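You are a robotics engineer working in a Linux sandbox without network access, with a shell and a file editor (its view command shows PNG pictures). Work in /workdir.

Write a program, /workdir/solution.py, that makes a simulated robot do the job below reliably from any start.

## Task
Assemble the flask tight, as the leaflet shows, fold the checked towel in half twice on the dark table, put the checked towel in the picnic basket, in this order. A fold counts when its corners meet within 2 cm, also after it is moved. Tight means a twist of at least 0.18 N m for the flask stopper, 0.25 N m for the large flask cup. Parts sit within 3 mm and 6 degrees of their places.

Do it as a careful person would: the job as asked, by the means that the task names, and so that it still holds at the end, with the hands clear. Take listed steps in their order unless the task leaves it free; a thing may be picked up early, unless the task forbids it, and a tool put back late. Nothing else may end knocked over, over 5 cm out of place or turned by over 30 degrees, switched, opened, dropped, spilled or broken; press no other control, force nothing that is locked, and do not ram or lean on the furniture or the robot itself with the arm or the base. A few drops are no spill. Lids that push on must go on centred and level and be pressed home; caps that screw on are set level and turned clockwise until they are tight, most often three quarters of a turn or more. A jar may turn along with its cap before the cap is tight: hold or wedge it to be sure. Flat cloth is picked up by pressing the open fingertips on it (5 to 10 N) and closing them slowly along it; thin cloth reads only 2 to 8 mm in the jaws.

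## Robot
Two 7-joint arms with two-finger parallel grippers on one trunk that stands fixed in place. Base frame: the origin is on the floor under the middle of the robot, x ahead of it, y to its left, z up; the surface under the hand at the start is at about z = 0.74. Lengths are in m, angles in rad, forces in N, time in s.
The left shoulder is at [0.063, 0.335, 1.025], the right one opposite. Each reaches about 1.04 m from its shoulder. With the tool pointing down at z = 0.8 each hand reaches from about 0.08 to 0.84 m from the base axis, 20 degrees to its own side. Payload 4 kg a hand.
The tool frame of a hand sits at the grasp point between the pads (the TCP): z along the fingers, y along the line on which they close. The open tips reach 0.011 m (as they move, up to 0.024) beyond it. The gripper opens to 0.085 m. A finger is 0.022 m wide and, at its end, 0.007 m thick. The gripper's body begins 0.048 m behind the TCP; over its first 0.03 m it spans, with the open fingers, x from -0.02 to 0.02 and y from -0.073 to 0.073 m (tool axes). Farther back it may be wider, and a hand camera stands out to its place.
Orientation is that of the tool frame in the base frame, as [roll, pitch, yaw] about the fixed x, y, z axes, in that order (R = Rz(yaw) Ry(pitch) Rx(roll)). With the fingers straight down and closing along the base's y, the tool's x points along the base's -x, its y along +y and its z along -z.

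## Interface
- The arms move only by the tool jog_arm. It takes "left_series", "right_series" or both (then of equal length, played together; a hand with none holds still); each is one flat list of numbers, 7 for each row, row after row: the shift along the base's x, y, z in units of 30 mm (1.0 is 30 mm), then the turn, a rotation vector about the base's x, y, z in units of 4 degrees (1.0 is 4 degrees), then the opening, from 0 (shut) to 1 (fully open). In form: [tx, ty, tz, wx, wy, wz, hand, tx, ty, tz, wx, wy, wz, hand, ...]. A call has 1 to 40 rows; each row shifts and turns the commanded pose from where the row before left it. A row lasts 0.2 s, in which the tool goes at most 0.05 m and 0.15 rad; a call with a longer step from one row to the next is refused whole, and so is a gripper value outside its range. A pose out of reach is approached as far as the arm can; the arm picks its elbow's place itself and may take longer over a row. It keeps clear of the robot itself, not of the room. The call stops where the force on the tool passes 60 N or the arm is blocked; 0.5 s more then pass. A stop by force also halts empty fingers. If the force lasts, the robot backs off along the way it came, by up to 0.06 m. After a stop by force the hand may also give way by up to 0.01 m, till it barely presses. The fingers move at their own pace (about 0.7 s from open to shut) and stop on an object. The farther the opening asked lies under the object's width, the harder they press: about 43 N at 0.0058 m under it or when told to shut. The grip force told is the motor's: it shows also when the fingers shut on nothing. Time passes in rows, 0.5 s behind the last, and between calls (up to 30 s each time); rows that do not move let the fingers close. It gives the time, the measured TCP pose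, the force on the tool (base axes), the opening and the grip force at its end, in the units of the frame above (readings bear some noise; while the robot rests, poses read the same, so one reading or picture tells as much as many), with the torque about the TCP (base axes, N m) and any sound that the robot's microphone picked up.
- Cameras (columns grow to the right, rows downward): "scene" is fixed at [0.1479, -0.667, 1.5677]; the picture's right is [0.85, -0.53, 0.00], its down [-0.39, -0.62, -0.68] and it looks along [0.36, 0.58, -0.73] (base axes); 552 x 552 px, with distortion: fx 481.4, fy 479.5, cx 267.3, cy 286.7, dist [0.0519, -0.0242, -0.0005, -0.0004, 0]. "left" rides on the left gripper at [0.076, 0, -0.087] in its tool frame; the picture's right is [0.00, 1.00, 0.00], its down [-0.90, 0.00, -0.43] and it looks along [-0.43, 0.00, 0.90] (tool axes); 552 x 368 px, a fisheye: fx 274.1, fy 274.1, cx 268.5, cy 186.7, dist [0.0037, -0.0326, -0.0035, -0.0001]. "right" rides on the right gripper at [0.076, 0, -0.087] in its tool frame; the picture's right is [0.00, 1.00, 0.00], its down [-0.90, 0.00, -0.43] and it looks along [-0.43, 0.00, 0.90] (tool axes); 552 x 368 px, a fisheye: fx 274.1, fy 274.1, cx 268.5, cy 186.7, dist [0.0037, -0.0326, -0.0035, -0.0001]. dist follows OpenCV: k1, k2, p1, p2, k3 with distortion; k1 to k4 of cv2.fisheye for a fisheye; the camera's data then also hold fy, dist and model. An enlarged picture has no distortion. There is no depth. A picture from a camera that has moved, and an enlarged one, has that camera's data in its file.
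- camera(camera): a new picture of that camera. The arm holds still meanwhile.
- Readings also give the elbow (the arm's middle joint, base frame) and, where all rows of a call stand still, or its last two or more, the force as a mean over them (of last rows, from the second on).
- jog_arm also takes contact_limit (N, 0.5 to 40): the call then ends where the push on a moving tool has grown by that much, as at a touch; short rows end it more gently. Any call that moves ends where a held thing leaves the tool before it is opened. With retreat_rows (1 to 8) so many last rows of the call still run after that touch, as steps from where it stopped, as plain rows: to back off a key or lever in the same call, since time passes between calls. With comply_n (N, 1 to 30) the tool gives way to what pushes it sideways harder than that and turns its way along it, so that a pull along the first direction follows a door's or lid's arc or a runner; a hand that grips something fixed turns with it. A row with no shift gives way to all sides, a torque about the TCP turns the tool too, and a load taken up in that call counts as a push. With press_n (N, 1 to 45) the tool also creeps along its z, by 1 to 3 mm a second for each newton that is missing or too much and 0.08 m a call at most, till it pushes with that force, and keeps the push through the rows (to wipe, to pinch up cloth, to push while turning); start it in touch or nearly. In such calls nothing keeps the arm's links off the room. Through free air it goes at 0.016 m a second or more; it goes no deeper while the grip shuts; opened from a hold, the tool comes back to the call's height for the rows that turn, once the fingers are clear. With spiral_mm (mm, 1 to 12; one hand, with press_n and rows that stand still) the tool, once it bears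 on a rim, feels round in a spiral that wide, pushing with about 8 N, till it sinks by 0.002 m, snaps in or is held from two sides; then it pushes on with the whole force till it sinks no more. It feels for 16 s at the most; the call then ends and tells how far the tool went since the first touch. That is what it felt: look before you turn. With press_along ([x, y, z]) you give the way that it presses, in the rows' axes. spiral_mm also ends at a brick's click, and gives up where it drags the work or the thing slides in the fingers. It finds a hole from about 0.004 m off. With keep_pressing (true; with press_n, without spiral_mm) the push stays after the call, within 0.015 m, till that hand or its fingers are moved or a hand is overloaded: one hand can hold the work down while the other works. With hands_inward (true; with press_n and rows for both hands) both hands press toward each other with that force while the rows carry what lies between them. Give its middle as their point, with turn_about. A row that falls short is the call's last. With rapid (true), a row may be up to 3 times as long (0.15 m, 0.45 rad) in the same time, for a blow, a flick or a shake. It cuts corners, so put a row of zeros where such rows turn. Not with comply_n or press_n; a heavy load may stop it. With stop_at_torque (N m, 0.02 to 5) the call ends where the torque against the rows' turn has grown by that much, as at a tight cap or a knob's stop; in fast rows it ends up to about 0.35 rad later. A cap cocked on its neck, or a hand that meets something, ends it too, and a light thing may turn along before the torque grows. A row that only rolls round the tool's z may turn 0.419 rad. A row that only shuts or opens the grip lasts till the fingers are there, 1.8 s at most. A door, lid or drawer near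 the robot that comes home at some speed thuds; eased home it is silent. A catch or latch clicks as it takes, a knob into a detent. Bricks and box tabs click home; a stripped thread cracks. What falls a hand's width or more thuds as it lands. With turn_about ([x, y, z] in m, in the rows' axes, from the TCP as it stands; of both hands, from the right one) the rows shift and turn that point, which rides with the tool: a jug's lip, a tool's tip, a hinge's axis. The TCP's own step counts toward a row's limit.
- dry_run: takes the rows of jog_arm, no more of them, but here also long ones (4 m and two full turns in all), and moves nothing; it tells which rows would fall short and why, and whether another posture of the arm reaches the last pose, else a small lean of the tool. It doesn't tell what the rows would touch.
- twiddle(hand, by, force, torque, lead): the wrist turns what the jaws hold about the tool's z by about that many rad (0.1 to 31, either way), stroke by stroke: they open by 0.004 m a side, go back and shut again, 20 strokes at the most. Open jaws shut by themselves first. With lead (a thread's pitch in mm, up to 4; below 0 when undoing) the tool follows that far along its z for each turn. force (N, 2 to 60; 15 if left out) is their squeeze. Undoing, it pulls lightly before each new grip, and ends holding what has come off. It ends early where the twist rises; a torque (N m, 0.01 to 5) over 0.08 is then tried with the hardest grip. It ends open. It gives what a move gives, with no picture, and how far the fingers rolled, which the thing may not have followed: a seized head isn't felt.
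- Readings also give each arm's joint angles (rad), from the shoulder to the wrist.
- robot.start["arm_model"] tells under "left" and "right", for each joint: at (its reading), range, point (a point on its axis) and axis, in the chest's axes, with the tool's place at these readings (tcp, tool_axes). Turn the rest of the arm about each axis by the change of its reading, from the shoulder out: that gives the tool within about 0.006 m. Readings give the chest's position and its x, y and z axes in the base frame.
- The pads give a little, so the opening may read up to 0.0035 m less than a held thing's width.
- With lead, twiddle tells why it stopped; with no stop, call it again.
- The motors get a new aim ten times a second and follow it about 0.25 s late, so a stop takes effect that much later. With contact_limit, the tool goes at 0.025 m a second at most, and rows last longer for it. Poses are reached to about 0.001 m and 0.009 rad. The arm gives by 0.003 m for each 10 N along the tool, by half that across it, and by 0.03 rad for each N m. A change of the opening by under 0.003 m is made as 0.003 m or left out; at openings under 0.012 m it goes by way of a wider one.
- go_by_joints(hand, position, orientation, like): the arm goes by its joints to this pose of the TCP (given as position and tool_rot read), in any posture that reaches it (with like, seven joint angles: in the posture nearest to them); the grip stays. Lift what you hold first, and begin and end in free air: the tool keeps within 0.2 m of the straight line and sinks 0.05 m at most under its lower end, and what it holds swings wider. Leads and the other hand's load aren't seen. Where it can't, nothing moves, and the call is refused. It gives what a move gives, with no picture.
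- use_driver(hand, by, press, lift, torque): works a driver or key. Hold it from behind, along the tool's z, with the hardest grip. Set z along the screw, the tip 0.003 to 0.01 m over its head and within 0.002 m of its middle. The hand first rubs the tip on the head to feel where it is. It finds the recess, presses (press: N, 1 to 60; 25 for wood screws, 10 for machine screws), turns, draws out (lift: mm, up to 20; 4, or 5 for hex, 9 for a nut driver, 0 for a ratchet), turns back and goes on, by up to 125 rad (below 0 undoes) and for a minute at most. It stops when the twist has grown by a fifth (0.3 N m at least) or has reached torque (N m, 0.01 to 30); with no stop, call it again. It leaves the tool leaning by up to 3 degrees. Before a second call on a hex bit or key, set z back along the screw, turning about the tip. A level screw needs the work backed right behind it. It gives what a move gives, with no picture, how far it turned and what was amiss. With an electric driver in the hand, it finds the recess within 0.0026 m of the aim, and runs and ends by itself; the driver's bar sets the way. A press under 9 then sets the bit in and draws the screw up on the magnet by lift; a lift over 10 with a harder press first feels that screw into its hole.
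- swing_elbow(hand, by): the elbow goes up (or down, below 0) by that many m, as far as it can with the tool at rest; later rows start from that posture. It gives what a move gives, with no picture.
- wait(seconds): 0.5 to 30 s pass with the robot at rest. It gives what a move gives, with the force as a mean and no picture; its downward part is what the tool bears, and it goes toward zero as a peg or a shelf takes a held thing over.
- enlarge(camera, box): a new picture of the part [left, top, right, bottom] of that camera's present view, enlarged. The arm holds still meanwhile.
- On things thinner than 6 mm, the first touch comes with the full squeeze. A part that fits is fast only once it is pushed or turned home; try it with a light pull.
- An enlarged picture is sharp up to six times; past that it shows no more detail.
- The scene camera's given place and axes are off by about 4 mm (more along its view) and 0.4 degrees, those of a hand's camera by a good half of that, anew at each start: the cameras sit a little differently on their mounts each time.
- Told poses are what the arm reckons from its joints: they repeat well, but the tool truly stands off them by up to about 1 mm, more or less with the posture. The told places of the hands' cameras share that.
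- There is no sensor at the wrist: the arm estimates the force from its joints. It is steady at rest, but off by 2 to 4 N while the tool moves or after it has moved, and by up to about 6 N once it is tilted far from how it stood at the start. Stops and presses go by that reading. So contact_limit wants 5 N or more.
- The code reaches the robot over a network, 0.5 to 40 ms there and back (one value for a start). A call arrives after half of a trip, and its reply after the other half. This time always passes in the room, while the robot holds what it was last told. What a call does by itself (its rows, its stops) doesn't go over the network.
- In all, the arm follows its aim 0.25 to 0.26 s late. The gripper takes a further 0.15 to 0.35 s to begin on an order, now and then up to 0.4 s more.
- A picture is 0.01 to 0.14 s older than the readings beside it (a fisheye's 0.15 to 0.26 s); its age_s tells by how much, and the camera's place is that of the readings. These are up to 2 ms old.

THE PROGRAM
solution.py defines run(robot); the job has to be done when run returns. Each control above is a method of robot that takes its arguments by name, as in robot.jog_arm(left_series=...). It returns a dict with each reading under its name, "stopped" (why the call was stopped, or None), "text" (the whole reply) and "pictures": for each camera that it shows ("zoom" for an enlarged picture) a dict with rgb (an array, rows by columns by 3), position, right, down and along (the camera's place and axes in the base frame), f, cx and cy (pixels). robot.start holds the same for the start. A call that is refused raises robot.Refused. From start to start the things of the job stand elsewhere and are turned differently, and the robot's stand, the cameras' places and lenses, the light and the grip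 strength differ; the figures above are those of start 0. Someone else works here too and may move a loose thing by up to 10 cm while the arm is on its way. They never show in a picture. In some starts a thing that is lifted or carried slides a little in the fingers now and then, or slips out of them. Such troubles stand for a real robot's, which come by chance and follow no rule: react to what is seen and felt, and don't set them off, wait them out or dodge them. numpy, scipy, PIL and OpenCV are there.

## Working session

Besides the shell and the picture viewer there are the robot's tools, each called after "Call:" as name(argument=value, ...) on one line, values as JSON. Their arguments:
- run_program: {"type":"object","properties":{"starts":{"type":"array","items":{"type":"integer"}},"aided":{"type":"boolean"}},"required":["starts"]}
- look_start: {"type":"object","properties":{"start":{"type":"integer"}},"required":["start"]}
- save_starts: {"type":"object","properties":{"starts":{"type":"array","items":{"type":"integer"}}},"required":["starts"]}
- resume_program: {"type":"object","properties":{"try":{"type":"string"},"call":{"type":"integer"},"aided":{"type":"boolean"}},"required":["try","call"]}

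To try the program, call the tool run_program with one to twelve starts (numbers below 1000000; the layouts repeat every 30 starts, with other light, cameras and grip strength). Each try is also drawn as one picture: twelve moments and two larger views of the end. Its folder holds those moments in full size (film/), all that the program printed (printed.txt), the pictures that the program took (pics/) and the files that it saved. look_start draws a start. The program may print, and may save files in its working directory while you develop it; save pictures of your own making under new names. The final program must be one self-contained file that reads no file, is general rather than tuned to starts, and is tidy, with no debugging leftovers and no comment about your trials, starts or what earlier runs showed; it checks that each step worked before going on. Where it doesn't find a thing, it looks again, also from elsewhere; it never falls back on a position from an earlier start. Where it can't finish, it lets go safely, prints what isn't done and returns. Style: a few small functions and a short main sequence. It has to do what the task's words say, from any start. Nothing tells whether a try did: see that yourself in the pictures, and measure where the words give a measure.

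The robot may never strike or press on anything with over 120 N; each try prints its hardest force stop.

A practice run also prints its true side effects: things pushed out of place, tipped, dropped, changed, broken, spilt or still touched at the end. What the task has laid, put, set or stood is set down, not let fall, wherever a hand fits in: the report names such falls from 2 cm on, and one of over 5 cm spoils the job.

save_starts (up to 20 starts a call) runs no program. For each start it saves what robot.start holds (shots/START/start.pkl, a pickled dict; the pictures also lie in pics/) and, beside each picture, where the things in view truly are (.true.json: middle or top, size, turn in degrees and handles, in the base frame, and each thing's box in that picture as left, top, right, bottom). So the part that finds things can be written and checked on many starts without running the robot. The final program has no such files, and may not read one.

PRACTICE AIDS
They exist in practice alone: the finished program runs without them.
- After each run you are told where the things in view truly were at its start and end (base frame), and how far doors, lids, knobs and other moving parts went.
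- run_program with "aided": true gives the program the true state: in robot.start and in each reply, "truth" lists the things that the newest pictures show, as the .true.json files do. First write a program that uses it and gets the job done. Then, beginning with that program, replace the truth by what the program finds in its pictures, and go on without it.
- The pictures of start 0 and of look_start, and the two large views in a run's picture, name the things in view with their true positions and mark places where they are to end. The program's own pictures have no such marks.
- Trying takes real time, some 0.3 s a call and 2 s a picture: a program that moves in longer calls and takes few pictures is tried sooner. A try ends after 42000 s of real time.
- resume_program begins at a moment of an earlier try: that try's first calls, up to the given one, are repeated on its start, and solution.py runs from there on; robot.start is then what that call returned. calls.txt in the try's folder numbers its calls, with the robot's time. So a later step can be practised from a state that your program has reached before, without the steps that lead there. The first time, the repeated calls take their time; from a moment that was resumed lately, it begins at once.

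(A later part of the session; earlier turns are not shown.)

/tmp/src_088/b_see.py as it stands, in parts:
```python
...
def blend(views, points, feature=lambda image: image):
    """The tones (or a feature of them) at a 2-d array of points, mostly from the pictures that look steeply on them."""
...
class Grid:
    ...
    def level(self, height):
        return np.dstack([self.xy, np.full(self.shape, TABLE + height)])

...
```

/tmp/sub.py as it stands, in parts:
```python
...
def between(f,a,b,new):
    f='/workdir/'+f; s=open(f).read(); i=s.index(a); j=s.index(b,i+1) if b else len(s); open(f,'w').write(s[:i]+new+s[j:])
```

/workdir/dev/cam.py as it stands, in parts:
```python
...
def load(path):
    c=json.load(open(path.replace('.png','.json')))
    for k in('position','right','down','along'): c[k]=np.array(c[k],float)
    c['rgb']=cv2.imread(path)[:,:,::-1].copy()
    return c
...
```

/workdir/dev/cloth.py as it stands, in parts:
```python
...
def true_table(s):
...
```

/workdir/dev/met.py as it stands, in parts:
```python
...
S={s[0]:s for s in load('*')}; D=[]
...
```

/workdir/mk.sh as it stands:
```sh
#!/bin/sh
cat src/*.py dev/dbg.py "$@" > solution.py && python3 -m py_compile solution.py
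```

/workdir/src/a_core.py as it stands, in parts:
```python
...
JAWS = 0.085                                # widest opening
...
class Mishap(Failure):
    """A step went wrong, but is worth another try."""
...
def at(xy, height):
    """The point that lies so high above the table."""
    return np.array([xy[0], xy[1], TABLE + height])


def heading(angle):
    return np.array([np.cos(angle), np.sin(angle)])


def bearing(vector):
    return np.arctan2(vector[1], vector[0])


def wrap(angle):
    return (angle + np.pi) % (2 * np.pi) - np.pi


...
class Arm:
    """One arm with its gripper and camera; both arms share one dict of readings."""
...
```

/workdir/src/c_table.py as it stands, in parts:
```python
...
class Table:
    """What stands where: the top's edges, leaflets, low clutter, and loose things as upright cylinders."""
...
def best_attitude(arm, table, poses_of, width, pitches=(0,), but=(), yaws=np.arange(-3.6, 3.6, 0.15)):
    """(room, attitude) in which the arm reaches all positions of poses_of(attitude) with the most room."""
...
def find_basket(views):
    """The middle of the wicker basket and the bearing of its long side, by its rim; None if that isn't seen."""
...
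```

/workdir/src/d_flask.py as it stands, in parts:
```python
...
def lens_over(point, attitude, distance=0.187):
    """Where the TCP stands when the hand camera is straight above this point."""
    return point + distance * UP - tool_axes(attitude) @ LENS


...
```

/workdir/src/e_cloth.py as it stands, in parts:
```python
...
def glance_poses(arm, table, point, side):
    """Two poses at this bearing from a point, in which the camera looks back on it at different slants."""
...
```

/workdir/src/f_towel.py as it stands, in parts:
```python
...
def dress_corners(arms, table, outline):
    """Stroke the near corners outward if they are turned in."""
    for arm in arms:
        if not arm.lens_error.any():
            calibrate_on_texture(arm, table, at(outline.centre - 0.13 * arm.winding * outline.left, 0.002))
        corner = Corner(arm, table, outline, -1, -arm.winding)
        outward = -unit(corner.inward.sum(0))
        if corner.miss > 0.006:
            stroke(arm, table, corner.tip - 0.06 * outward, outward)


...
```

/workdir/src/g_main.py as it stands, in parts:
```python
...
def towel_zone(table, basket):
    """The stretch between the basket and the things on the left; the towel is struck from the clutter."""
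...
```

Call:
run_program(starts=[158,166,171,179,153,163], aided=true)

```text
start 158: the program ran to its end; ended at 59 s after 26 calls; force stops 0; side effects: none; picture: runs/089_start158/film.png
truly, at the start (base frame, m): tea flask middle [0.517, 0.285, 0.821], turned -152.0 degrees; cork sleeve middle [0.658, 0.515, 0.77], turned 53.0 degrees; grip band middle [0.492, 0.154, 0.749], turned 80.0 degrees; shoulder ring middle [0.517, 0.507, 0.745], turned 157.0 degrees; leaf infuser middle [0.593, 0.41, 0.765], turned -35.0 degrees; stopper seal middle [0.434, 0.341, 0.746], turned 5.0 degrees; small flask cup middle [0.602, 0.123, 0.764], turned 174.0 degrees; flask stopper middle [0.602, 0.279, 0.751], turned -54.0 degrees; large flask cup middle [0.421, 0.45, 0.771], turned -73.0 degrees; checked towel middle [0.537, -0.03, 0.764], its own corners [[0.537, 0.011, 0.741], [0.627, -0.073, 0.774], [0.541, -0.035, 0.796], [0.461, 0.062, 0.741]], 22% lying open; dark table top [0.58, 0.51, 0.74], turned -90.0 degrees; picnic basket top [0.501, -0.314, 0.745], turned -87.0 degrees; flask leaflet middle [0.755, -0.058, 0.883], turned -90.0 degrees; picnic basket middle [0.501, -0.314, 0.767], turned -87.0 degrees; red airlock middle [0.63, 0.643, 0.778], turned -90.0 degrees; yellow vented lid middle [0.415, 0.69, 0.75], turned -90.0 degrees
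truly, at the end (base frame, m): tea flask middle [0.517, 0.285, 0.821], turned -152.0 degrees; cork sleeve middle [0.658, 0.515, 0.77], turned 53.0 degrees; grip band middle [0.492, 0.154, 0.749], turned 80.0 degrees; shoulder ring middle [0.517, 0.507, 0.745], turned 157.0 degrees; leaf infuser middle [0.593, 0.41, 0.765], turned -35.0 degrees; stopper seal middle [0.434, 0.341, 0.746], turned 5.0 degrees; small flask cup middle [0.602, 0.123, 0.764], turned 174.0 degrees; flask stopper middle [0.602, 0.279, 0.751], turned -54.0 degrees; large flask cup middle [0.421, 0.45, 0.771], turned -73.0 degrees; checked towel middle [0.537, -0.03, 0.764], its own corners [[0.537, 0.011, 0.741], [0.627, -0.073, 0.774], [0.541, -0.035, 0.796], [0.461, 0.062, 0.741]], 22% lying open; dark table top [0.58, 0.51, 0.74], turned -90.0 degrees; picnic basket top [0.501, -0.314, 0.745], turned -87.0 degrees; picnic basket middle [0.501, -0.314, 0.767], turned -87.0 degrees; yellow vented lid middle [0.415, 0.69, 0.75], turned -90.0 degrees; red airlock middle [0.63, 0.643, 0.778], turned -90.0 degrees; airlock bell middle [0.51, 0.7, 0.755], turned -90.0 degrees

start 166: the program ran to its end; ended at 39 s after 16 calls; force stops 0; side effects: none; picture: runs/089_start166/film.png
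truly, at the start (base frame, m): tea flask middle [0.568, 0.369, 0.821], turned -153.0 degrees; cork sleeve middle [0.55, 0.044, 0.77], turned 85.0 degrees; grip band middle [0.439, 0.459, 0.749], turned -89.0 degrees; shoulder ring middle [0.398, 0.36, 0.745], turned -64.0 degrees; leaf infuser middle [0.496, 0.267, 0.765], turned -171.0 degrees; stopper seal middle [0.671, 0.3, 0.746], turned 101.0 degrees; small flask cup middle [0.46, 0.058, 0.764], turned 155.0 degrees; flask stopper middle [0.37, 0.17, 0.751], turned 26.0 degrees; large flask cup middle [0.468, 0.173, 0.771], turned 143.0 degrees; checked towel middle [0.447, -0.24, 0.762], its own corners [[0.447, -0.212, 0.741], [0.523, -0.366, 0.741], [0.454, -0.258, 0.809], [0.38, -0.13, 0.741]], 27% lying open; dark table top [0.53, 0.36, 0.74], turned -90.0 degrees; picnic basket top [0.44, -0.484, 0.745], turned -92.0 degrees; flask leaflet middle [0.714, -0.165, 0.883], turned -90.0 degrees
truly, at the end (base frame, m): tea flask middle [0.568, 0.369, 0.821], turned -153.0 degrees; cork sleeve middle [0.55, 0.044, 0.77], turned 85.0 degrees; grip band middle [0.439, 0.459, 0.749], turned -89.0 degrees; shoulder ring middle [0.398, 0.36, 0.745], turned -64.0 degrees; leaf infuser middle [0.496, 0.267, 0.765], turned -171.0 degrees; stopper seal middle [0.671, 0.3, 0.746], turned 101.0 degrees; small flask cup middle [0.46, 0.058, 0.764], turned 155.0 degrees; flask stopper middle [0.37, 0.17, 0.751], turned 26.0 degrees; large flask cup middle [0.468, 0.173, 0.771], turned 143.0 degrees; checked towel middle [0.447, -0.24, 0.762], its own corners [[0.447, -0.212, 0.741], [0.523, -0.366, 0.741], [0.454, -0.258, 0.809], [0.38, -0.13, 0.741]], 27% lying open; dark table top [0.53, 0.36, 0.74], turned -90.0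 degrees; picnic basket top [0.44, -0.484, 0.745], turned -92.0 degrees; picnic basket middle [0.44, -0.484, 0.767], turned -92.0 degrees; airlock bell middle [0.46, 0.55, 0.755], turned -90.0 degrees; red airlock middle [0.58, 0.493, 0.778], turned -90.0 degrees; yellow vented lid middle [0.365, 0.54, 0.75], turned -90.0 degrees

start 171: the program ran to its end; ended at 44 s after 16 calls; force stops 0; side effects: none; picture: runs/089_start171/film.png
truly, at the start (base frame, m): tea flask middle [0.706, -0.241, 0.821], turned 68.0 degrees; cork sleeve middle [0.659, -0.045, 0.77], turned 108.0 degrees; grip band middle [0.606, -0.37, 0.749], turned 127.0 degrees; shoulder ring middle [0.545, -0.215, 0.745], turned -152.0 degrees; leaf infuser middle [0.581, 0.064, 0.765], turned -137.0 degrees; stopper seal middle [0.597, -0.137, 0.746], turned -46.0 degrees; small flask cup middle [0.422, 0.036, 0.764], turned -177.0 degrees; flask stopper middle [0.462, -0.341, 0.751], turned 5.0 degrees; large flask cup middle [0.491, -0.037, 0.771], turned 13.0 degrees; checked towel middle [0.465, -0.547, 0.763], its own corners [[0.482, -0.486, 0.741], [0.564, -0.601, 0.792], [0.47, -0.572, 0.803], [0.427, -0.438, 0.741]], 25% lying open; dark table top [0.58, 0.01, 0.74], turned -90.0 degrees; picnic basket top [0.528, -0.856, 0.745], turned -90.0 degrees; red airlock middle [0.63, 0.143, 0.778], turned -90.0 degrees; blue airlock middle [0.63, 0.205, 0.778], turned -90.0 degrees; airlock bell middle [0.51, 0.2, 0.755], turned -90.0 degrees; yellow vented lid middle [0.415, 0.19, 0.75], turned -90.0 degrees
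truly, at the end (base frame, m): tea flask middle [0.706, -0.241, 0.821], turned 68.0 degrees; cork sleeve middle [0.659, -0.045, 0.77], turned 108.0 degrees; grip band middle [0.606, -0.37, 0.749], turned 127.0 degrees; shoulder ring middle [0.545, -0.215, 0.745], turned -152.0 degrees; leaf infuser middle [0.581, 0.064, 0.765], turned -137.0 degrees; stopper seal middle [0.597, -0.137, 0.746], turned -46.0 degrees; small flask cup middle [0.422, 0.036, 0.764], turned -177.0 degrees; flask stopper middle [0.462, -0.341, 0.751], turned 5.0 degrees; large flask cup middle [0.491, -0.037, 0.771], turned 13.0 degrees; checked towel middle [0.465, -0.547, 0.763], its own corners [[0.482, -0.486, 0.741], [0.564, -0.601, 0.792], [0.47, -0.572, 0.803], [0.427, -0.438, 0.741]], 25% lying open; dark table top [0.58, 0.01, 0.74], turned -90.0 degrees; picnic basket top [0.528, -0.856, 0.745], turned -90.0 degrees; picnic basket middle [0.528, -0.856, 0.767], turned -90.0 degrees; flask leaflet middle [0.759, -0.511, 0.883], turned -90.0 degrees; bottle stand middle [0.52, 0.54, 0.755], turned -90.0 degrees; blue vented lid middle [0.415, 0.34, 0.75], turned -90.0 degrees

start 179: the program ran to its end; ended at 41 s after 16 calls; force stops 0; side effects: none; picture: runs/089_start179/film.png
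truly, at the start (base frame, m): tea flask middle [0.539, -0.053, 0.821], turned -166.0 degrees; cork sleeve middle [0.582, 0.069, 0.77], turned -106.0 degrees; grip band middle [0.282, 0.222, 0.749], turned 81.0 degrees; shoulder ring middle [0.572, 0.21, 0.745], turned -8.0 degrees; leaf infuser middle [0.48, 0.101, 0.765], turned 62.0 degrees; stopper seal middle [0.489, -0.178, 0.746], turned 41.0 degrees; small flask cup middle [0.339, -0.15, 0.764], turned 10.0 degrees; flask stopper middle [0.653, 0.144, 0.751], turned -77.0 degrees; large flask cup middle [0.403, 0.09, 0.771], turned 106.0 degrees; checked towel middle [0.39, -0.349, 0.763], its own corners [[0.41, -0.282, 0.741], [0.461, -0.457, 0.741], [0.375, -0.369, 0.815], [0.358, -0.236, 0.741]], 26% lying open; dark table top [0.48, 0.21, 0.74], turned -90.0 degrees; picnic basket top [0.426, -0.602, 0.745], turned -90.0 degrees; flask leaflet middle [0.664, -0.315, 0.883], turned -90.0 degrees; picnic basket middle [0.426, -0.602, 0.767], turned -90.0 degrees
truly, at the end (base frame, m): tea flask middle [0.539, -0.053, 0.821], turned -166.0 degrees; cork sleeve middle [0.582, 0.069, 0.77], turned -106.0 degrees; grip band middle [0.282, 0.222, 0.749], turned 81.0 degrees; shoulder ring middle [0.572, 0.21, 0.745], turned -8.0 degrees; leaf infuser middle [0.48, 0.101, 0.765], turned 62.0 degrees; stopper seal middle [0.489, -0.178, 0.746], turned 41.0 degrees; small flask cup middle [0.339, -0.15, 0.764], turned 10.0 degrees; flask stopper middle [0.653, 0.144, 0.751], turned -77.0 degrees; large flask cup middle [0.403, 0.09, 0.771], turned 106.0 degrees; checked towel middle [0.39, -0.349, 0.763], its own corners [[0.41, -0.282, 0.741], [0.461, -0.457, 0.741], [0.375, -0.369, 0.815], [0.358,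 -0.236, 0.741]], 26% lying open; dark table top [0.48, 0.21, 0.74], turned -90.0 degrees; picnic basket top [0.426, -0.602, 0.745], turned -90.0 degrees; picnic basket middle [0.426, -0.602, 0.767], turned -90.0 degrees; yellow airlock middle [0.53, 0.467, 0.778], turned -90.0 degrees; airlock bell middle [0.41, 0.47, 0.755], turned -90.0 degrees; blue airlock middle [0.53, 0.405, 0.778], turned -90.0 degrees

start 153: the program ran to its end; ended at 56 s after 26 calls; force stops 0; side effects: none; picture: runs/089_start153/film.png
truly, at the start (base frame, m): tea flask middle [0.535, 0.273, 0.821], turned 65.0 degrees; cork sleeve middle [0.649, 0.305, 0.77], turned -178.0 degrees; grip band middle [0.628, 0.193, 0.749], turned 81.0 degrees; shoulder ring middle [0.503, 0.511, 0.745], turned -120.0 degrees; leaf infuser middle [0.59, 0.445, 0.765], turned 166.0 degrees; stopper seal middle [0.469, 0.398, 0.746], turned 34.0 degrees; small flask cup middle [0.37, 0.303, 0.764], turned 58.0 degrees; flask stopper middle [0.521, 0.116, 0.751], turned 111.0 degrees; large flask cup middle [0.665, 0.379, 0.771], turned -89.0 degrees; checked towel middle [0.439, -0.036, 0.764], its own corners [[0.468, 0.02, 0.741], [0.533, -0.089, 0.752], [0.464, -0.063, 0.797], [0.417, 0.072, 0.741]], 24% lying open; dark table top [0.53, 0.46, 0.74], turned -90.0 degrees; picnic basket top [0.468, -0.342, 0.745], turned -86.0 degrees; flask leaflet middle [0.714, -0.074, 0.883], turned -90.0 degrees
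truly, at the end (base frame, m): tea flask middle [0.535, 0.273, 0.821], turned 65.0 degrees; cork sleeve middle [0.649, 0.305, 0.77], turned -178.0 degrees; grip band middle [0.628, 0.193, 0.749], turned 81.0 degrees; shoulder ring middle [0.503, 0.511, 0.745], turned -120.0 degrees; leaf infuser middle [0.59, 0.445, 0.765], turned 166.0 degrees; stopper seal middle [0.469, 0.398, 0.746], turned 34.0 degrees; small flask cup middle [0.37, 0.303, 0.764], turned 58.0 degrees; flask stopper middle [0.521, 0.116, 0.751], turned 111.0 degrees; large flask cup middle [0.665, 0.379, 0.771], turned -89.0 degrees; checked towel middle [0.439, -0.036, 0.764], its own corners [[0.468, 0.02, 0.741], [0.533, -0.089, 0.752], [0.464, -0.063, 0.797], [0.417, 0.072, 0.741]], 24% lying open; dark table top [0.53, 0.46, 0.74], turned -90.0 degrees; picnic basket top [0.468, -0.342, 0.745], turned -86.0 degrees; picnic basket middle [0.468, -0.342, 0.767], turned -86.0 degrees; red airlock middle [0.58, 0.593, 0.778], turned -90.0 degrees; airlock bell middle [0.46, 0.65, 0.755], turned -90.0 degrees; yellow vented lid middle [0.365, 0.64, 0.75], turned -90.0 degrees

start 163: the program ran to its end; ended at 56 s after 26 calls; force stops 0; side effects: none; picture: runs/089_start163/film.png
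truly, at the start (base frame, m): tea flask middle [0.696, 0.4, 0.821], turned -51.0 degrees; cork sleeve middle [0.457, 0.668, 0.77], turned 179.0 degrees; grip band middle [0.588, 0.185, 0.749], turned -87.0 degrees; shoulder ring middle [0.521, 0.494, 0.745], turned -107.0 degrees; leaf infuser middle [0.504, 0.412, 0.765], turned -176.0 degrees; stopper seal middle [0.426, 0.482, 0.746], turned -109.0 degrees; small flask cup middle [0.596, 0.276, 0.764], turned 167.0 degrees; flask stopper middle [0.417, 0.289, 0.751], turned -150.0 degrees; large flask cup middle [0.656, 0.536, 0.771], turned 46.0 degrees; checked towel middle [0.59, 0.006, 0.762], its own corners [[0.622, 0.047, 0.741], [0.637, -0.063, 0.777], [0.595, -0.035, 0.794], [0.53, 0.065, 0.741]], 27% lying open; dark table top [0.63, 0.56, 0.74], turned -90.0 degrees; picnic basket top [0.658, -0.281, 0.745], turned -84.0 degrees
truly, at the end (base frame, m): tea flask middle [0.696, 0.4, 0.821], turned -51.0 degrees; cork sleeve middle [0.457, 0.668, 0.77], turned 179.0 degrees; grip band middle [0.588, 0.185, 0.749], turned -87.0 degrees; shoulder ring middle [0.521, 0.494, 0.745], turned -107.0 degrees; leaf infuser middle [0.504, 0.412, 0.765], turned -176.0 degrees; stopper seal middle [0.426, 0.482, 0.746], turned -109.0 degrees; small flask cup middle [0.596, 0.276, 0.764], turned 167.0 degrees; flask stopper middle [0.417, 0.289, 0.751], turned -150.0 degrees; large flask cup middle [0.656, 0.536, 0.771], turned 46.0 degrees; checked towel middle [0.59, 0.006, 0.762], its own corners [[0.622, 0.047, 0.741], [0.637, -0.063, 0.777], [0.595, -0.035, 0.794], [0.53, 0.065, 0.741]], 27% lying open; dark table top [0.63, 0.56, 0.74], turned -90.0 degrees; picnic basket top [0.658, -0.281, 0.745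], turned -84.0 degrees; picnic basket middle [0.658, -0.281, 0.767], turned -84.0 degrees; flask leaflet middle [0.774, 0.119, 0.883], turned -93.0 degrees
```

```bash
cd /workdir; for d in runs/089_*; do echo $d; cat $d/log.txt | tr '\n' ' ' | sed 's/    match//g; s/calibrate/\n  cal/g' | cut -c1-260; echo; done; python3 -c "
import cv2,glob,numpy as np
I=[cv2.imread(f)[:,:1500] for f in sorted(glob.glob('runs/089_*/levels.png'))]; cv2.imwrite('/tmp/m.png',cv2.resize(np.vstack(I),None,fx=0.6,fy=0.6,interpolation=cv2.INTER_AREA))"
```

```text
runs/089_start153
 1.00  0.99  0.98  0.97  0.98 
  cal right [-3.1424 -2.7161 -1.2403] [-0.3  0.4 -0.2  0.   0.2  0.1  0.2 -0.   0.2 -0.4]  1.00  0.99  0.98  0.98  0.99 
  cal right [ 0.3245 -0.1518  1.3349] [ 0.  -0.1 -0.1  0.   0.   0.2  0.2 -0.1 -0.1 -0. ] 56.3 

runs/089_start158
 1.00  0.96  0.96  0.94  0.96 
  cal right [-0.106  -3.6496  3.334 ] [-0.1  0.2  0.1 -0.  -0.  -0.   0.  -0.1 -0.  -0. ]  1.00  0.96  0.96  0.94  0.95 
  cal right [ 0.1988  0.0013 -0.1289] [-0.1  0.1  0.1 -0.   0.2  0.2 -0.1  0.2 -0.1 -0.4] 59.4 

runs/089_start163
 1.00  0.97  0.97  0.96  0.97 
  cal right [-2.4187 -1.2726  3.8769] [-0.1  0.6 -0.3 -0.1  0.2  0.1 -0.1 -0.2  0.3 -0.4]  1.00  0.97  0.97  0.96  0.96 
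  cal right [0.2573 0.1082 2.0527] [-0.2  0.1  0.1 -0.   0.3  0.6 -0.1 -0.1 -0.2 -0.6] 56.2 

runs/089_start166
 1.00  0.95  0.96  0.94  0.95 
  cal right [-1.1884 -2.4582  3.5013] [-0.1  0.   0.1 -0.  -0.  -0.   0.1 -0.1 -0.1  0.1] MISHAP there is no room to glance into the basket 38.8 

runs/089_start171
 1.00  0.97  0.98  0.97  0.98 
  cal right [-1.891   2.3273  1.117 ] [ 0.   0.1  0.1  0.  -0.  -0.1 -0.1 -0.  -0.  -0. ] MISHAP there is no room to glance into the basket 43.5 

runs/089_start179
 1.00  0.97  0.98  0.97  0.98 
  cal right [-1.983  -1.5517 -0.9271] [-0.1 -0.1 -0.  -0.2 -0.1  0.1  0.4  0.  -0.3  0.2] MISHAP there is no room to glance into the basket 40.8 
```

View /tmp/m.png

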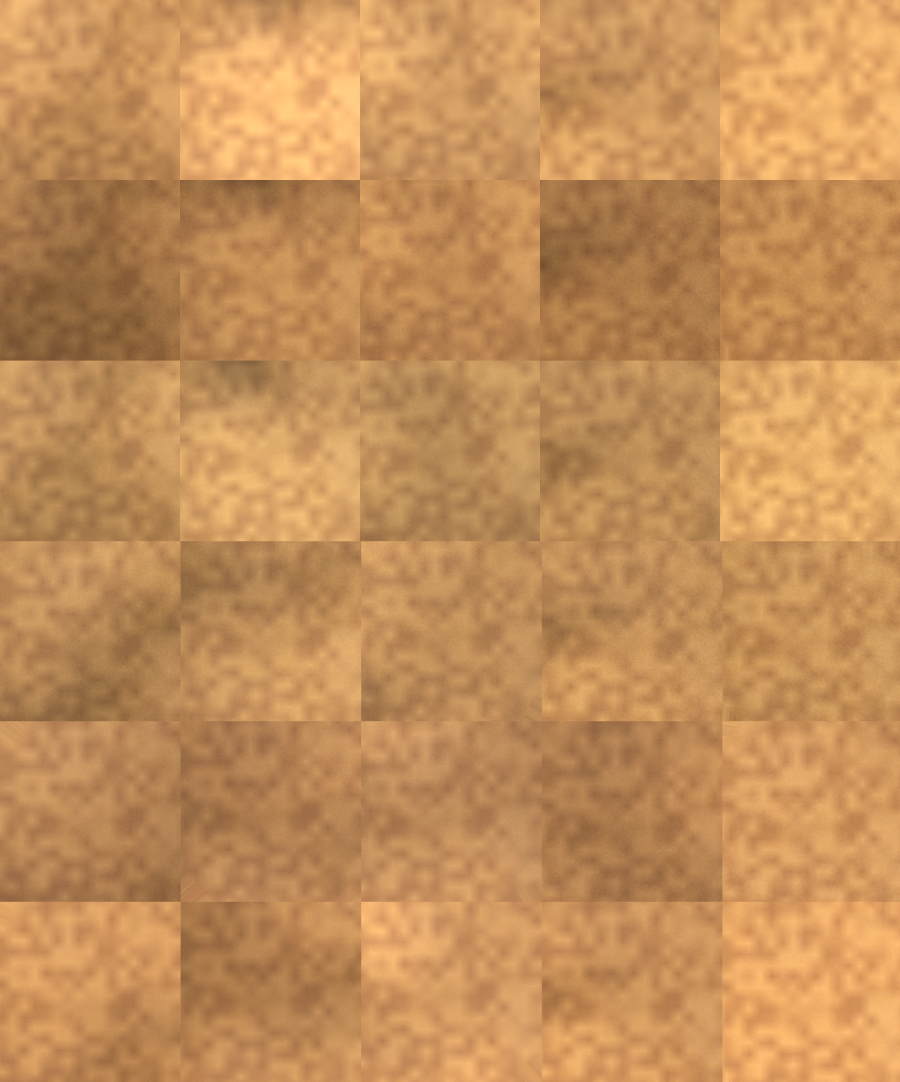

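```bash
cd /workdir; cat > /tmp/e5.py <<'EOF'
import sys; sys.path.insert(0,'/workdir/dev')
from sub import sub, between
E='src/e_cloth.py'
between(E,'def glance_poses','def calibrate_on_texture','''def glance_poses(arm, table, point, about):
    """Two poses at about this bearing from a point, in which the camera looks back on it at different slants."""
    def places(attitude):
        return [lens_over(point + distance * np.append(heading(side), 0), attitude, 0.14) for distance in (0.125, 0.25)]

    for side in about + np.array([0, 0.25, -0.25, 0.5, -0.5]):
        yaws = [yaw for yaw in np.arange(-3.6, 3.6, 0.1) if np.cos(yaw - side) > 0.75]
        room, attitude = best_attitude(arm, table, places, JAWS, [-0.55], yaws=yaws)
        if room > 0:
            return [(place, attitude) for place in places(attitude)]
    raise Mishap("there is no room to glance into the basket")


''')
EOF
python3 /tmp/e5.py; ./mk.sh dev/layouts.py dev/cloth.py dev/x37.py; cat > /tmp/g1.py <<'EOF'
import sys,numpy as np
sys.path.insert(0,'/workdir'); import solution as S
S.log=lambda *a:None
arm=S.Arm.__new__(S.Arm); arm.winding=1; arm.shoulder=np.array([0.06,-0.33,1.025])
for s in range(30):
    t,z=S.true_table(s); c,a=t.basket; out=[]
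    for o in (-1,1):
        for p in (c,c+0.11*S.heading(a)-o*0.078*S.heading(a+np.pi/2)):
            side=a+0.75*np.pi*o
            try: P=S.glance_poses(arm,t,S.at(p,0.015),side); out.append('%5.2f'%S.wrap(S.bearing(P[1][0]-P[0][0])-side))
            except S.Mishap: out.append('    X')
    if set(out)-{' 0.00','-0.00'}: print(s,c.round(2),'zone y %.2f'%z.y,*out)
EOF
python3 /tmp/g1.py; grep -h "^zone" runs/08[38]_*/log.txt runs/07[58]_*/log.txt| sed 's/np.float64//g' | python3 -c "
import sys,re
for l in sys.stdin:
    y=re.findall(r'y=\(?(-?[\d.]+)',l); b=re.search(r'array\(\[([^\]]*)',l); print([round(float(v),2) for v in y],b and b.group(1),end=' | ')"
```

```text
16 [ 0.44 -0.48] zone y 0.00  0.00  0.00 -0.25 -0.00
17 [ 0.44 -0.49] zone y 0.00  0.00  0.00 -0.25  0.00
21 [ 0.53 -0.86] zone y -0.18 -0.25 -0.25  0.00  0.00
26 [ 0.44 -0.52] zone y 0.00  0.00  0.00 -0.25 -0.00
29 [ 0.43 -0.6 ] zone y 0.00 -0.00 -0.00 -0.25  0.00
[0.0, 0.0]  0.553 , -0.3809 | [-0.1, -0.03]  0.503 , -0.6905 | [0.0, 0.0]  0.5176, -0.4351 | [0.03, 0.03]  0.5795, -0.3543 | [0.0, 0.0]  0.5882, -0.4536 | [0.02, 0.02]  0.5531, -0.3679 | [0.0, 0.0]  0.567 , -0.4196 | [0.0, 0.0]  0.5547, -0.4617 | [0.01, 0.0]  0.4993, -0.3796 | [0.0, 0.0]  0.5738, -0.4994 | [0.0, 0.0]  0.5924, -0.4537 | [-0.07, 0.0]  0.428 , -0.6055 | [0.05, 0.04]  0.468, -0.334 | [0.0, 0.0]  0.504, -0.415 | [0.08, 0.07]  0.504, -0.31  | [0.11, 0.1]  0.657, -0.28  | [0.01, 0.01]  0.504, -0.373 | [0.0, 0.0]  0.447, -0.481 | [0.0, 0.0]  0.54 , -0.421 | [-0.19, -0.18]  0.531, -0.85  | [0.0, 0.0]  0.513, -0.427 | [0.0, 0.0]  0.549, -0.409 | [-0.22, 0.0]  0.426, -0.601 | [0.0, 0.0]  0.5552, -0.383  | [0.04, 0.03]  0.5807, -0.3473 | [0.0, 0.0]  0.566 , -0.4195 | [0.14, 0.14]  0.6122, -0.2429 | [0.0, 0.0]  0.4963, -0.3852 | [0.0,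 0.0]  0.4442, -0.4895 | [0.0, 0.0]  0.5375, -0.4215 | [-0.19, -0.18]  0.531 , -0.8535 | [0.0, 0.0]  0.5922, -0.4543 | [0.0, 0.0]  0.5483, -0.4039 | [0.0, 0.0]  0.5554, -0.3832 | [-0.1, -0.03]  0.501 , -0.6925 | [0.04, 0.03]  0.5807, -0.3473 | [0.14, 0.14]  0.6124, -0.2433 | [0.0, 0.0]  0.4446, -0.4897 | [0.0, 0.0]  0.5375, -0.4215 | [-0.19, -0.18]  0.531 , -0.8535 | [0.0, 0.0]  0.5918, -0.4545 | [0.0, 0.0]  0.5484, -0.4037 | 
```

```bash
cd /workdir; grep -h "^parked\|measure tea" runs/088_start179/log.txt runs/083_start149/log.txt | cut -c1-160; cat > /tmp/g2.py <<'EOF'
import sys,pickle,cv2,numpy as np
sys.path.insert(0,'/workdir'); import solution as S
S.log=lambda *a:None
T=[]
for d in ('088_start179','083_start149','083_start121'):
    views=pickle.load(open('runs/%s/survey2.pkl'%d,'rb')); t=S.Table(views); b=S.find_basket(views)
    im=np.uint8(np.clip(110+90*S.blend(views,t.grid.level(0))[...,0],0,255)); im=cv2.merge([im]*3); im[t.clutter,2]=255; im[t.tall,0]=255
    print(d,t.front,S.towel_zone(t,b)[:3]); T.append(im[::-1,::-1])
cv2.imwrite('/tmp/m.png',cv2.resize(np.vstack(T),None,fx=2,fy=2))
EOF
python3 /tmp/g2.py
```

```text
measure tea flask 0.162 [-0.0024 -0.0022] c 2.0587 u 0.1294 r 0 true (array([-1.4, -1.2]), 0)
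measure tea flask 0.162 [ 0.004 -0.   ] c 0.9729 u 0.1203 r 0 true (array([ 2.6, -1.2]), 0)
measure tea flask 0.162 [ 0.0005 -0.0001] c 1.8524 u 0.1021 r 0 true (array([2.5, 0.9]), 0)
measure tea flask 0.162 [-0.0008 -0.0031] c 2.4108 u 0.1578 r 0 true (array([ 1.7, -2.2]), 0)
measure tea flask 0.162 [-0.      0.0002] c 1.8695 u 0.1159 r 0 true (array([2.5, 1.1]), 0)
measure tea flask 0.162 [-0.0028  0.0013] c 1.4342 u 0.1063 r 0 true (array([-0.3,  2.2]), 0)
measure tea flask 0.162 [-0.0024 -0.001 ] c 1.8305 u 0.0899 r 0 true (array([ 0.1, -0.1]), 0)
measure tea flask 0.162 [0.0002 0.0003] c 1.8656 u 0.118 r 0 true (array([0.3, 0.2]), 0)
measure tea flask 0.162 [-0.     -0.0001] c 1.8715 u 0.1325 r 0 true (array([0.3, 0.1]), 0)
measure tea flask 0.162 [-0.0001  0.0001] c 1.841 u 0.1155 r 0 true (array([0.2, 0.3]), 0)
measure tea flask 0.17 [ 0.0001 -0.0001] c 1.3494 u 0.1075 r 0.033 true (array([0.9, 0.4]), 0)
measure tea flask 0.179 [0.0005 0.0001] c 1.3911 u 0.1105 r 0.0125 true (array([1.4, 0.4]), 0)
measure tea flask 0.193 [0.0023 0.0026] c 2.3728 u 0.1571 r 0.0218 true (array([1.1, 0.5]), 0)
measure tea flask 0.198 [0.0011 0.    ] c 1.7917 u 0.1329 r 0.012 true (array([0.7, 0.8]), 0)
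measure tea flask 0.202 [0.0017 0.0009] c 0.5875 u 0.234 r 0.0221 true (array([ 0.5, -0.5]), 0)
parked [0.4675 0.3025] 656.6
measure tea flask 0.162 [-0.0021  0.0014] c 1.6275 u 0.1362 r 0 true (array([-1.1, -1.6]), 0)
measure tea flask 0.162 [ 0.0041 -0.0013] c 1.3468 u 0.1356 r 0 true (array([ 3. , -2.8]), 0)
measure tea flask 0.162 [-0.0009  0.0003] c 1.4355 u 0.1731 r 0 true (array([ 3.1, -0.7]), 0)
measure tea flask 0.162 [-0.0029 -0.0013] c 1.8744 u 0.1471 r 0 true (array([ 0.1, -2.1]), 0)
measure tea flask 0.162 [0.0002 0.0002] c 1.2666 u 0.1055 r 0 true (array([ 3.3, -0.6]), 0)
measure tea flask 0.162 [-0.0017  0.0033] c 0.7743 u 0.1304 r 0 true (array([1.4, 2.6]), 0)
measure tea flask 0.162 [-0.0024  0.0008] c 1.4595 u 0.1258 r 0 true (array([0.7, 0.1]), 0)
measure tea flask 0.162 [ 0.0002 -0.    ] c 1.4137 u 0.1254 r 0 true (array([0.9, 0.1]), 0)
measure tea flask 0.162 [ 0.0002 -0.0002] c 1.5611 u 0.1698 r 0 true (array([ 1.1, -0.2]), 0)
measure tea flask 0.162 [-0.0001 -0.0002] c 1.2864 u 0.1348 r 0 true (array([ 1. , -0.4]), 0)
measure tea flask 0.17 [ 0.     -0.0004] c 1.3088 u 0.1127 r 0.0279 true (array([ 0.6, -0.4]), 0)
measure tea flask 0.179 [ 0.0005 -0.0003] c 1.4288 u 0.1146 r 0.0052 true (array([ 1.1, -0.5]), 0)
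measure tea flask 0.193 [0.0004 0.0005] c 2.1311 u 0.1288 r 0.0064 true (array([0.9, 0.4]), 0)
measure tea flask 0.198 [0.0008 0.    ] c 0.8637 u 0.1533 r 0.0041 true (array([1.5, 0. ]), 0)
measure tea flask 0.202 [ 0.0006 -0.0005] c 0.2682 u 0.222 r 0.0131 true (array([-0.5, -0.2]), 0)
measure tea flask 0.202 [0.0008 0.0014] c 0.2757 u 0.2459 r 0.0091 true (array([0.3, 1.2]), 0)
parked [0.625 0.4  ] 708.1
088_start179 0.22400000000000014 (np.float64(0.22400000000000014), np.float64(0.5790000000000002), np.float64(-0.05500000000002875))
083_start149 0.21900000000000014 (np.float64(0.21900000000000014), np.float64(0.5740000000000001), np.float64(-0.07000000000002843))
083_start121 0.27000000000000013 (np.float64(0.27000000000000013), np.float64(0.6250000000000001), np.float64(-0.10000000000002779))
```

View /tmp/m.png

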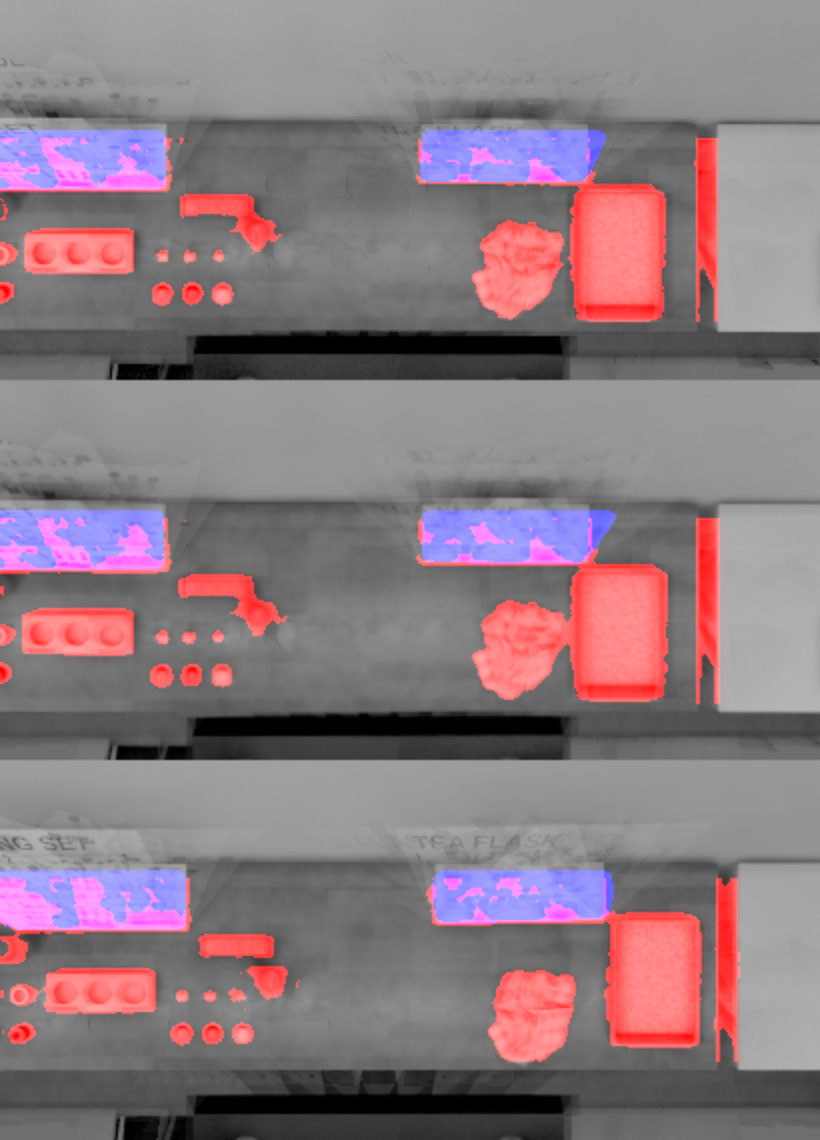

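```bash
cd /workdir; ./mk.sh dev/layouts.py dev/cloth.py dev/x37.py; python3 dev/names.py solution.py; python3 dev/mock.py 21 17 | cut -c1-200
```

```text
undefined []
unused ['json', 'peek_scene', 'prelude', 'resumed'] []
21
     front 0.32 far 0.67 y -0.18
     ('fold_lengthwise:>release:', {'left joint': [2.0, 1.1]})
     ('fold_across:follow({arm: [on_ridge(arm, *station) for station in stations] for arm', {'gap': np.float64(0.087)})
     ('fold_across:carrier.carry([(carrier.middle, LONG / 2 + 0.01, axis) for axis in (ca', {'gap': np.float64(0.085)})
```

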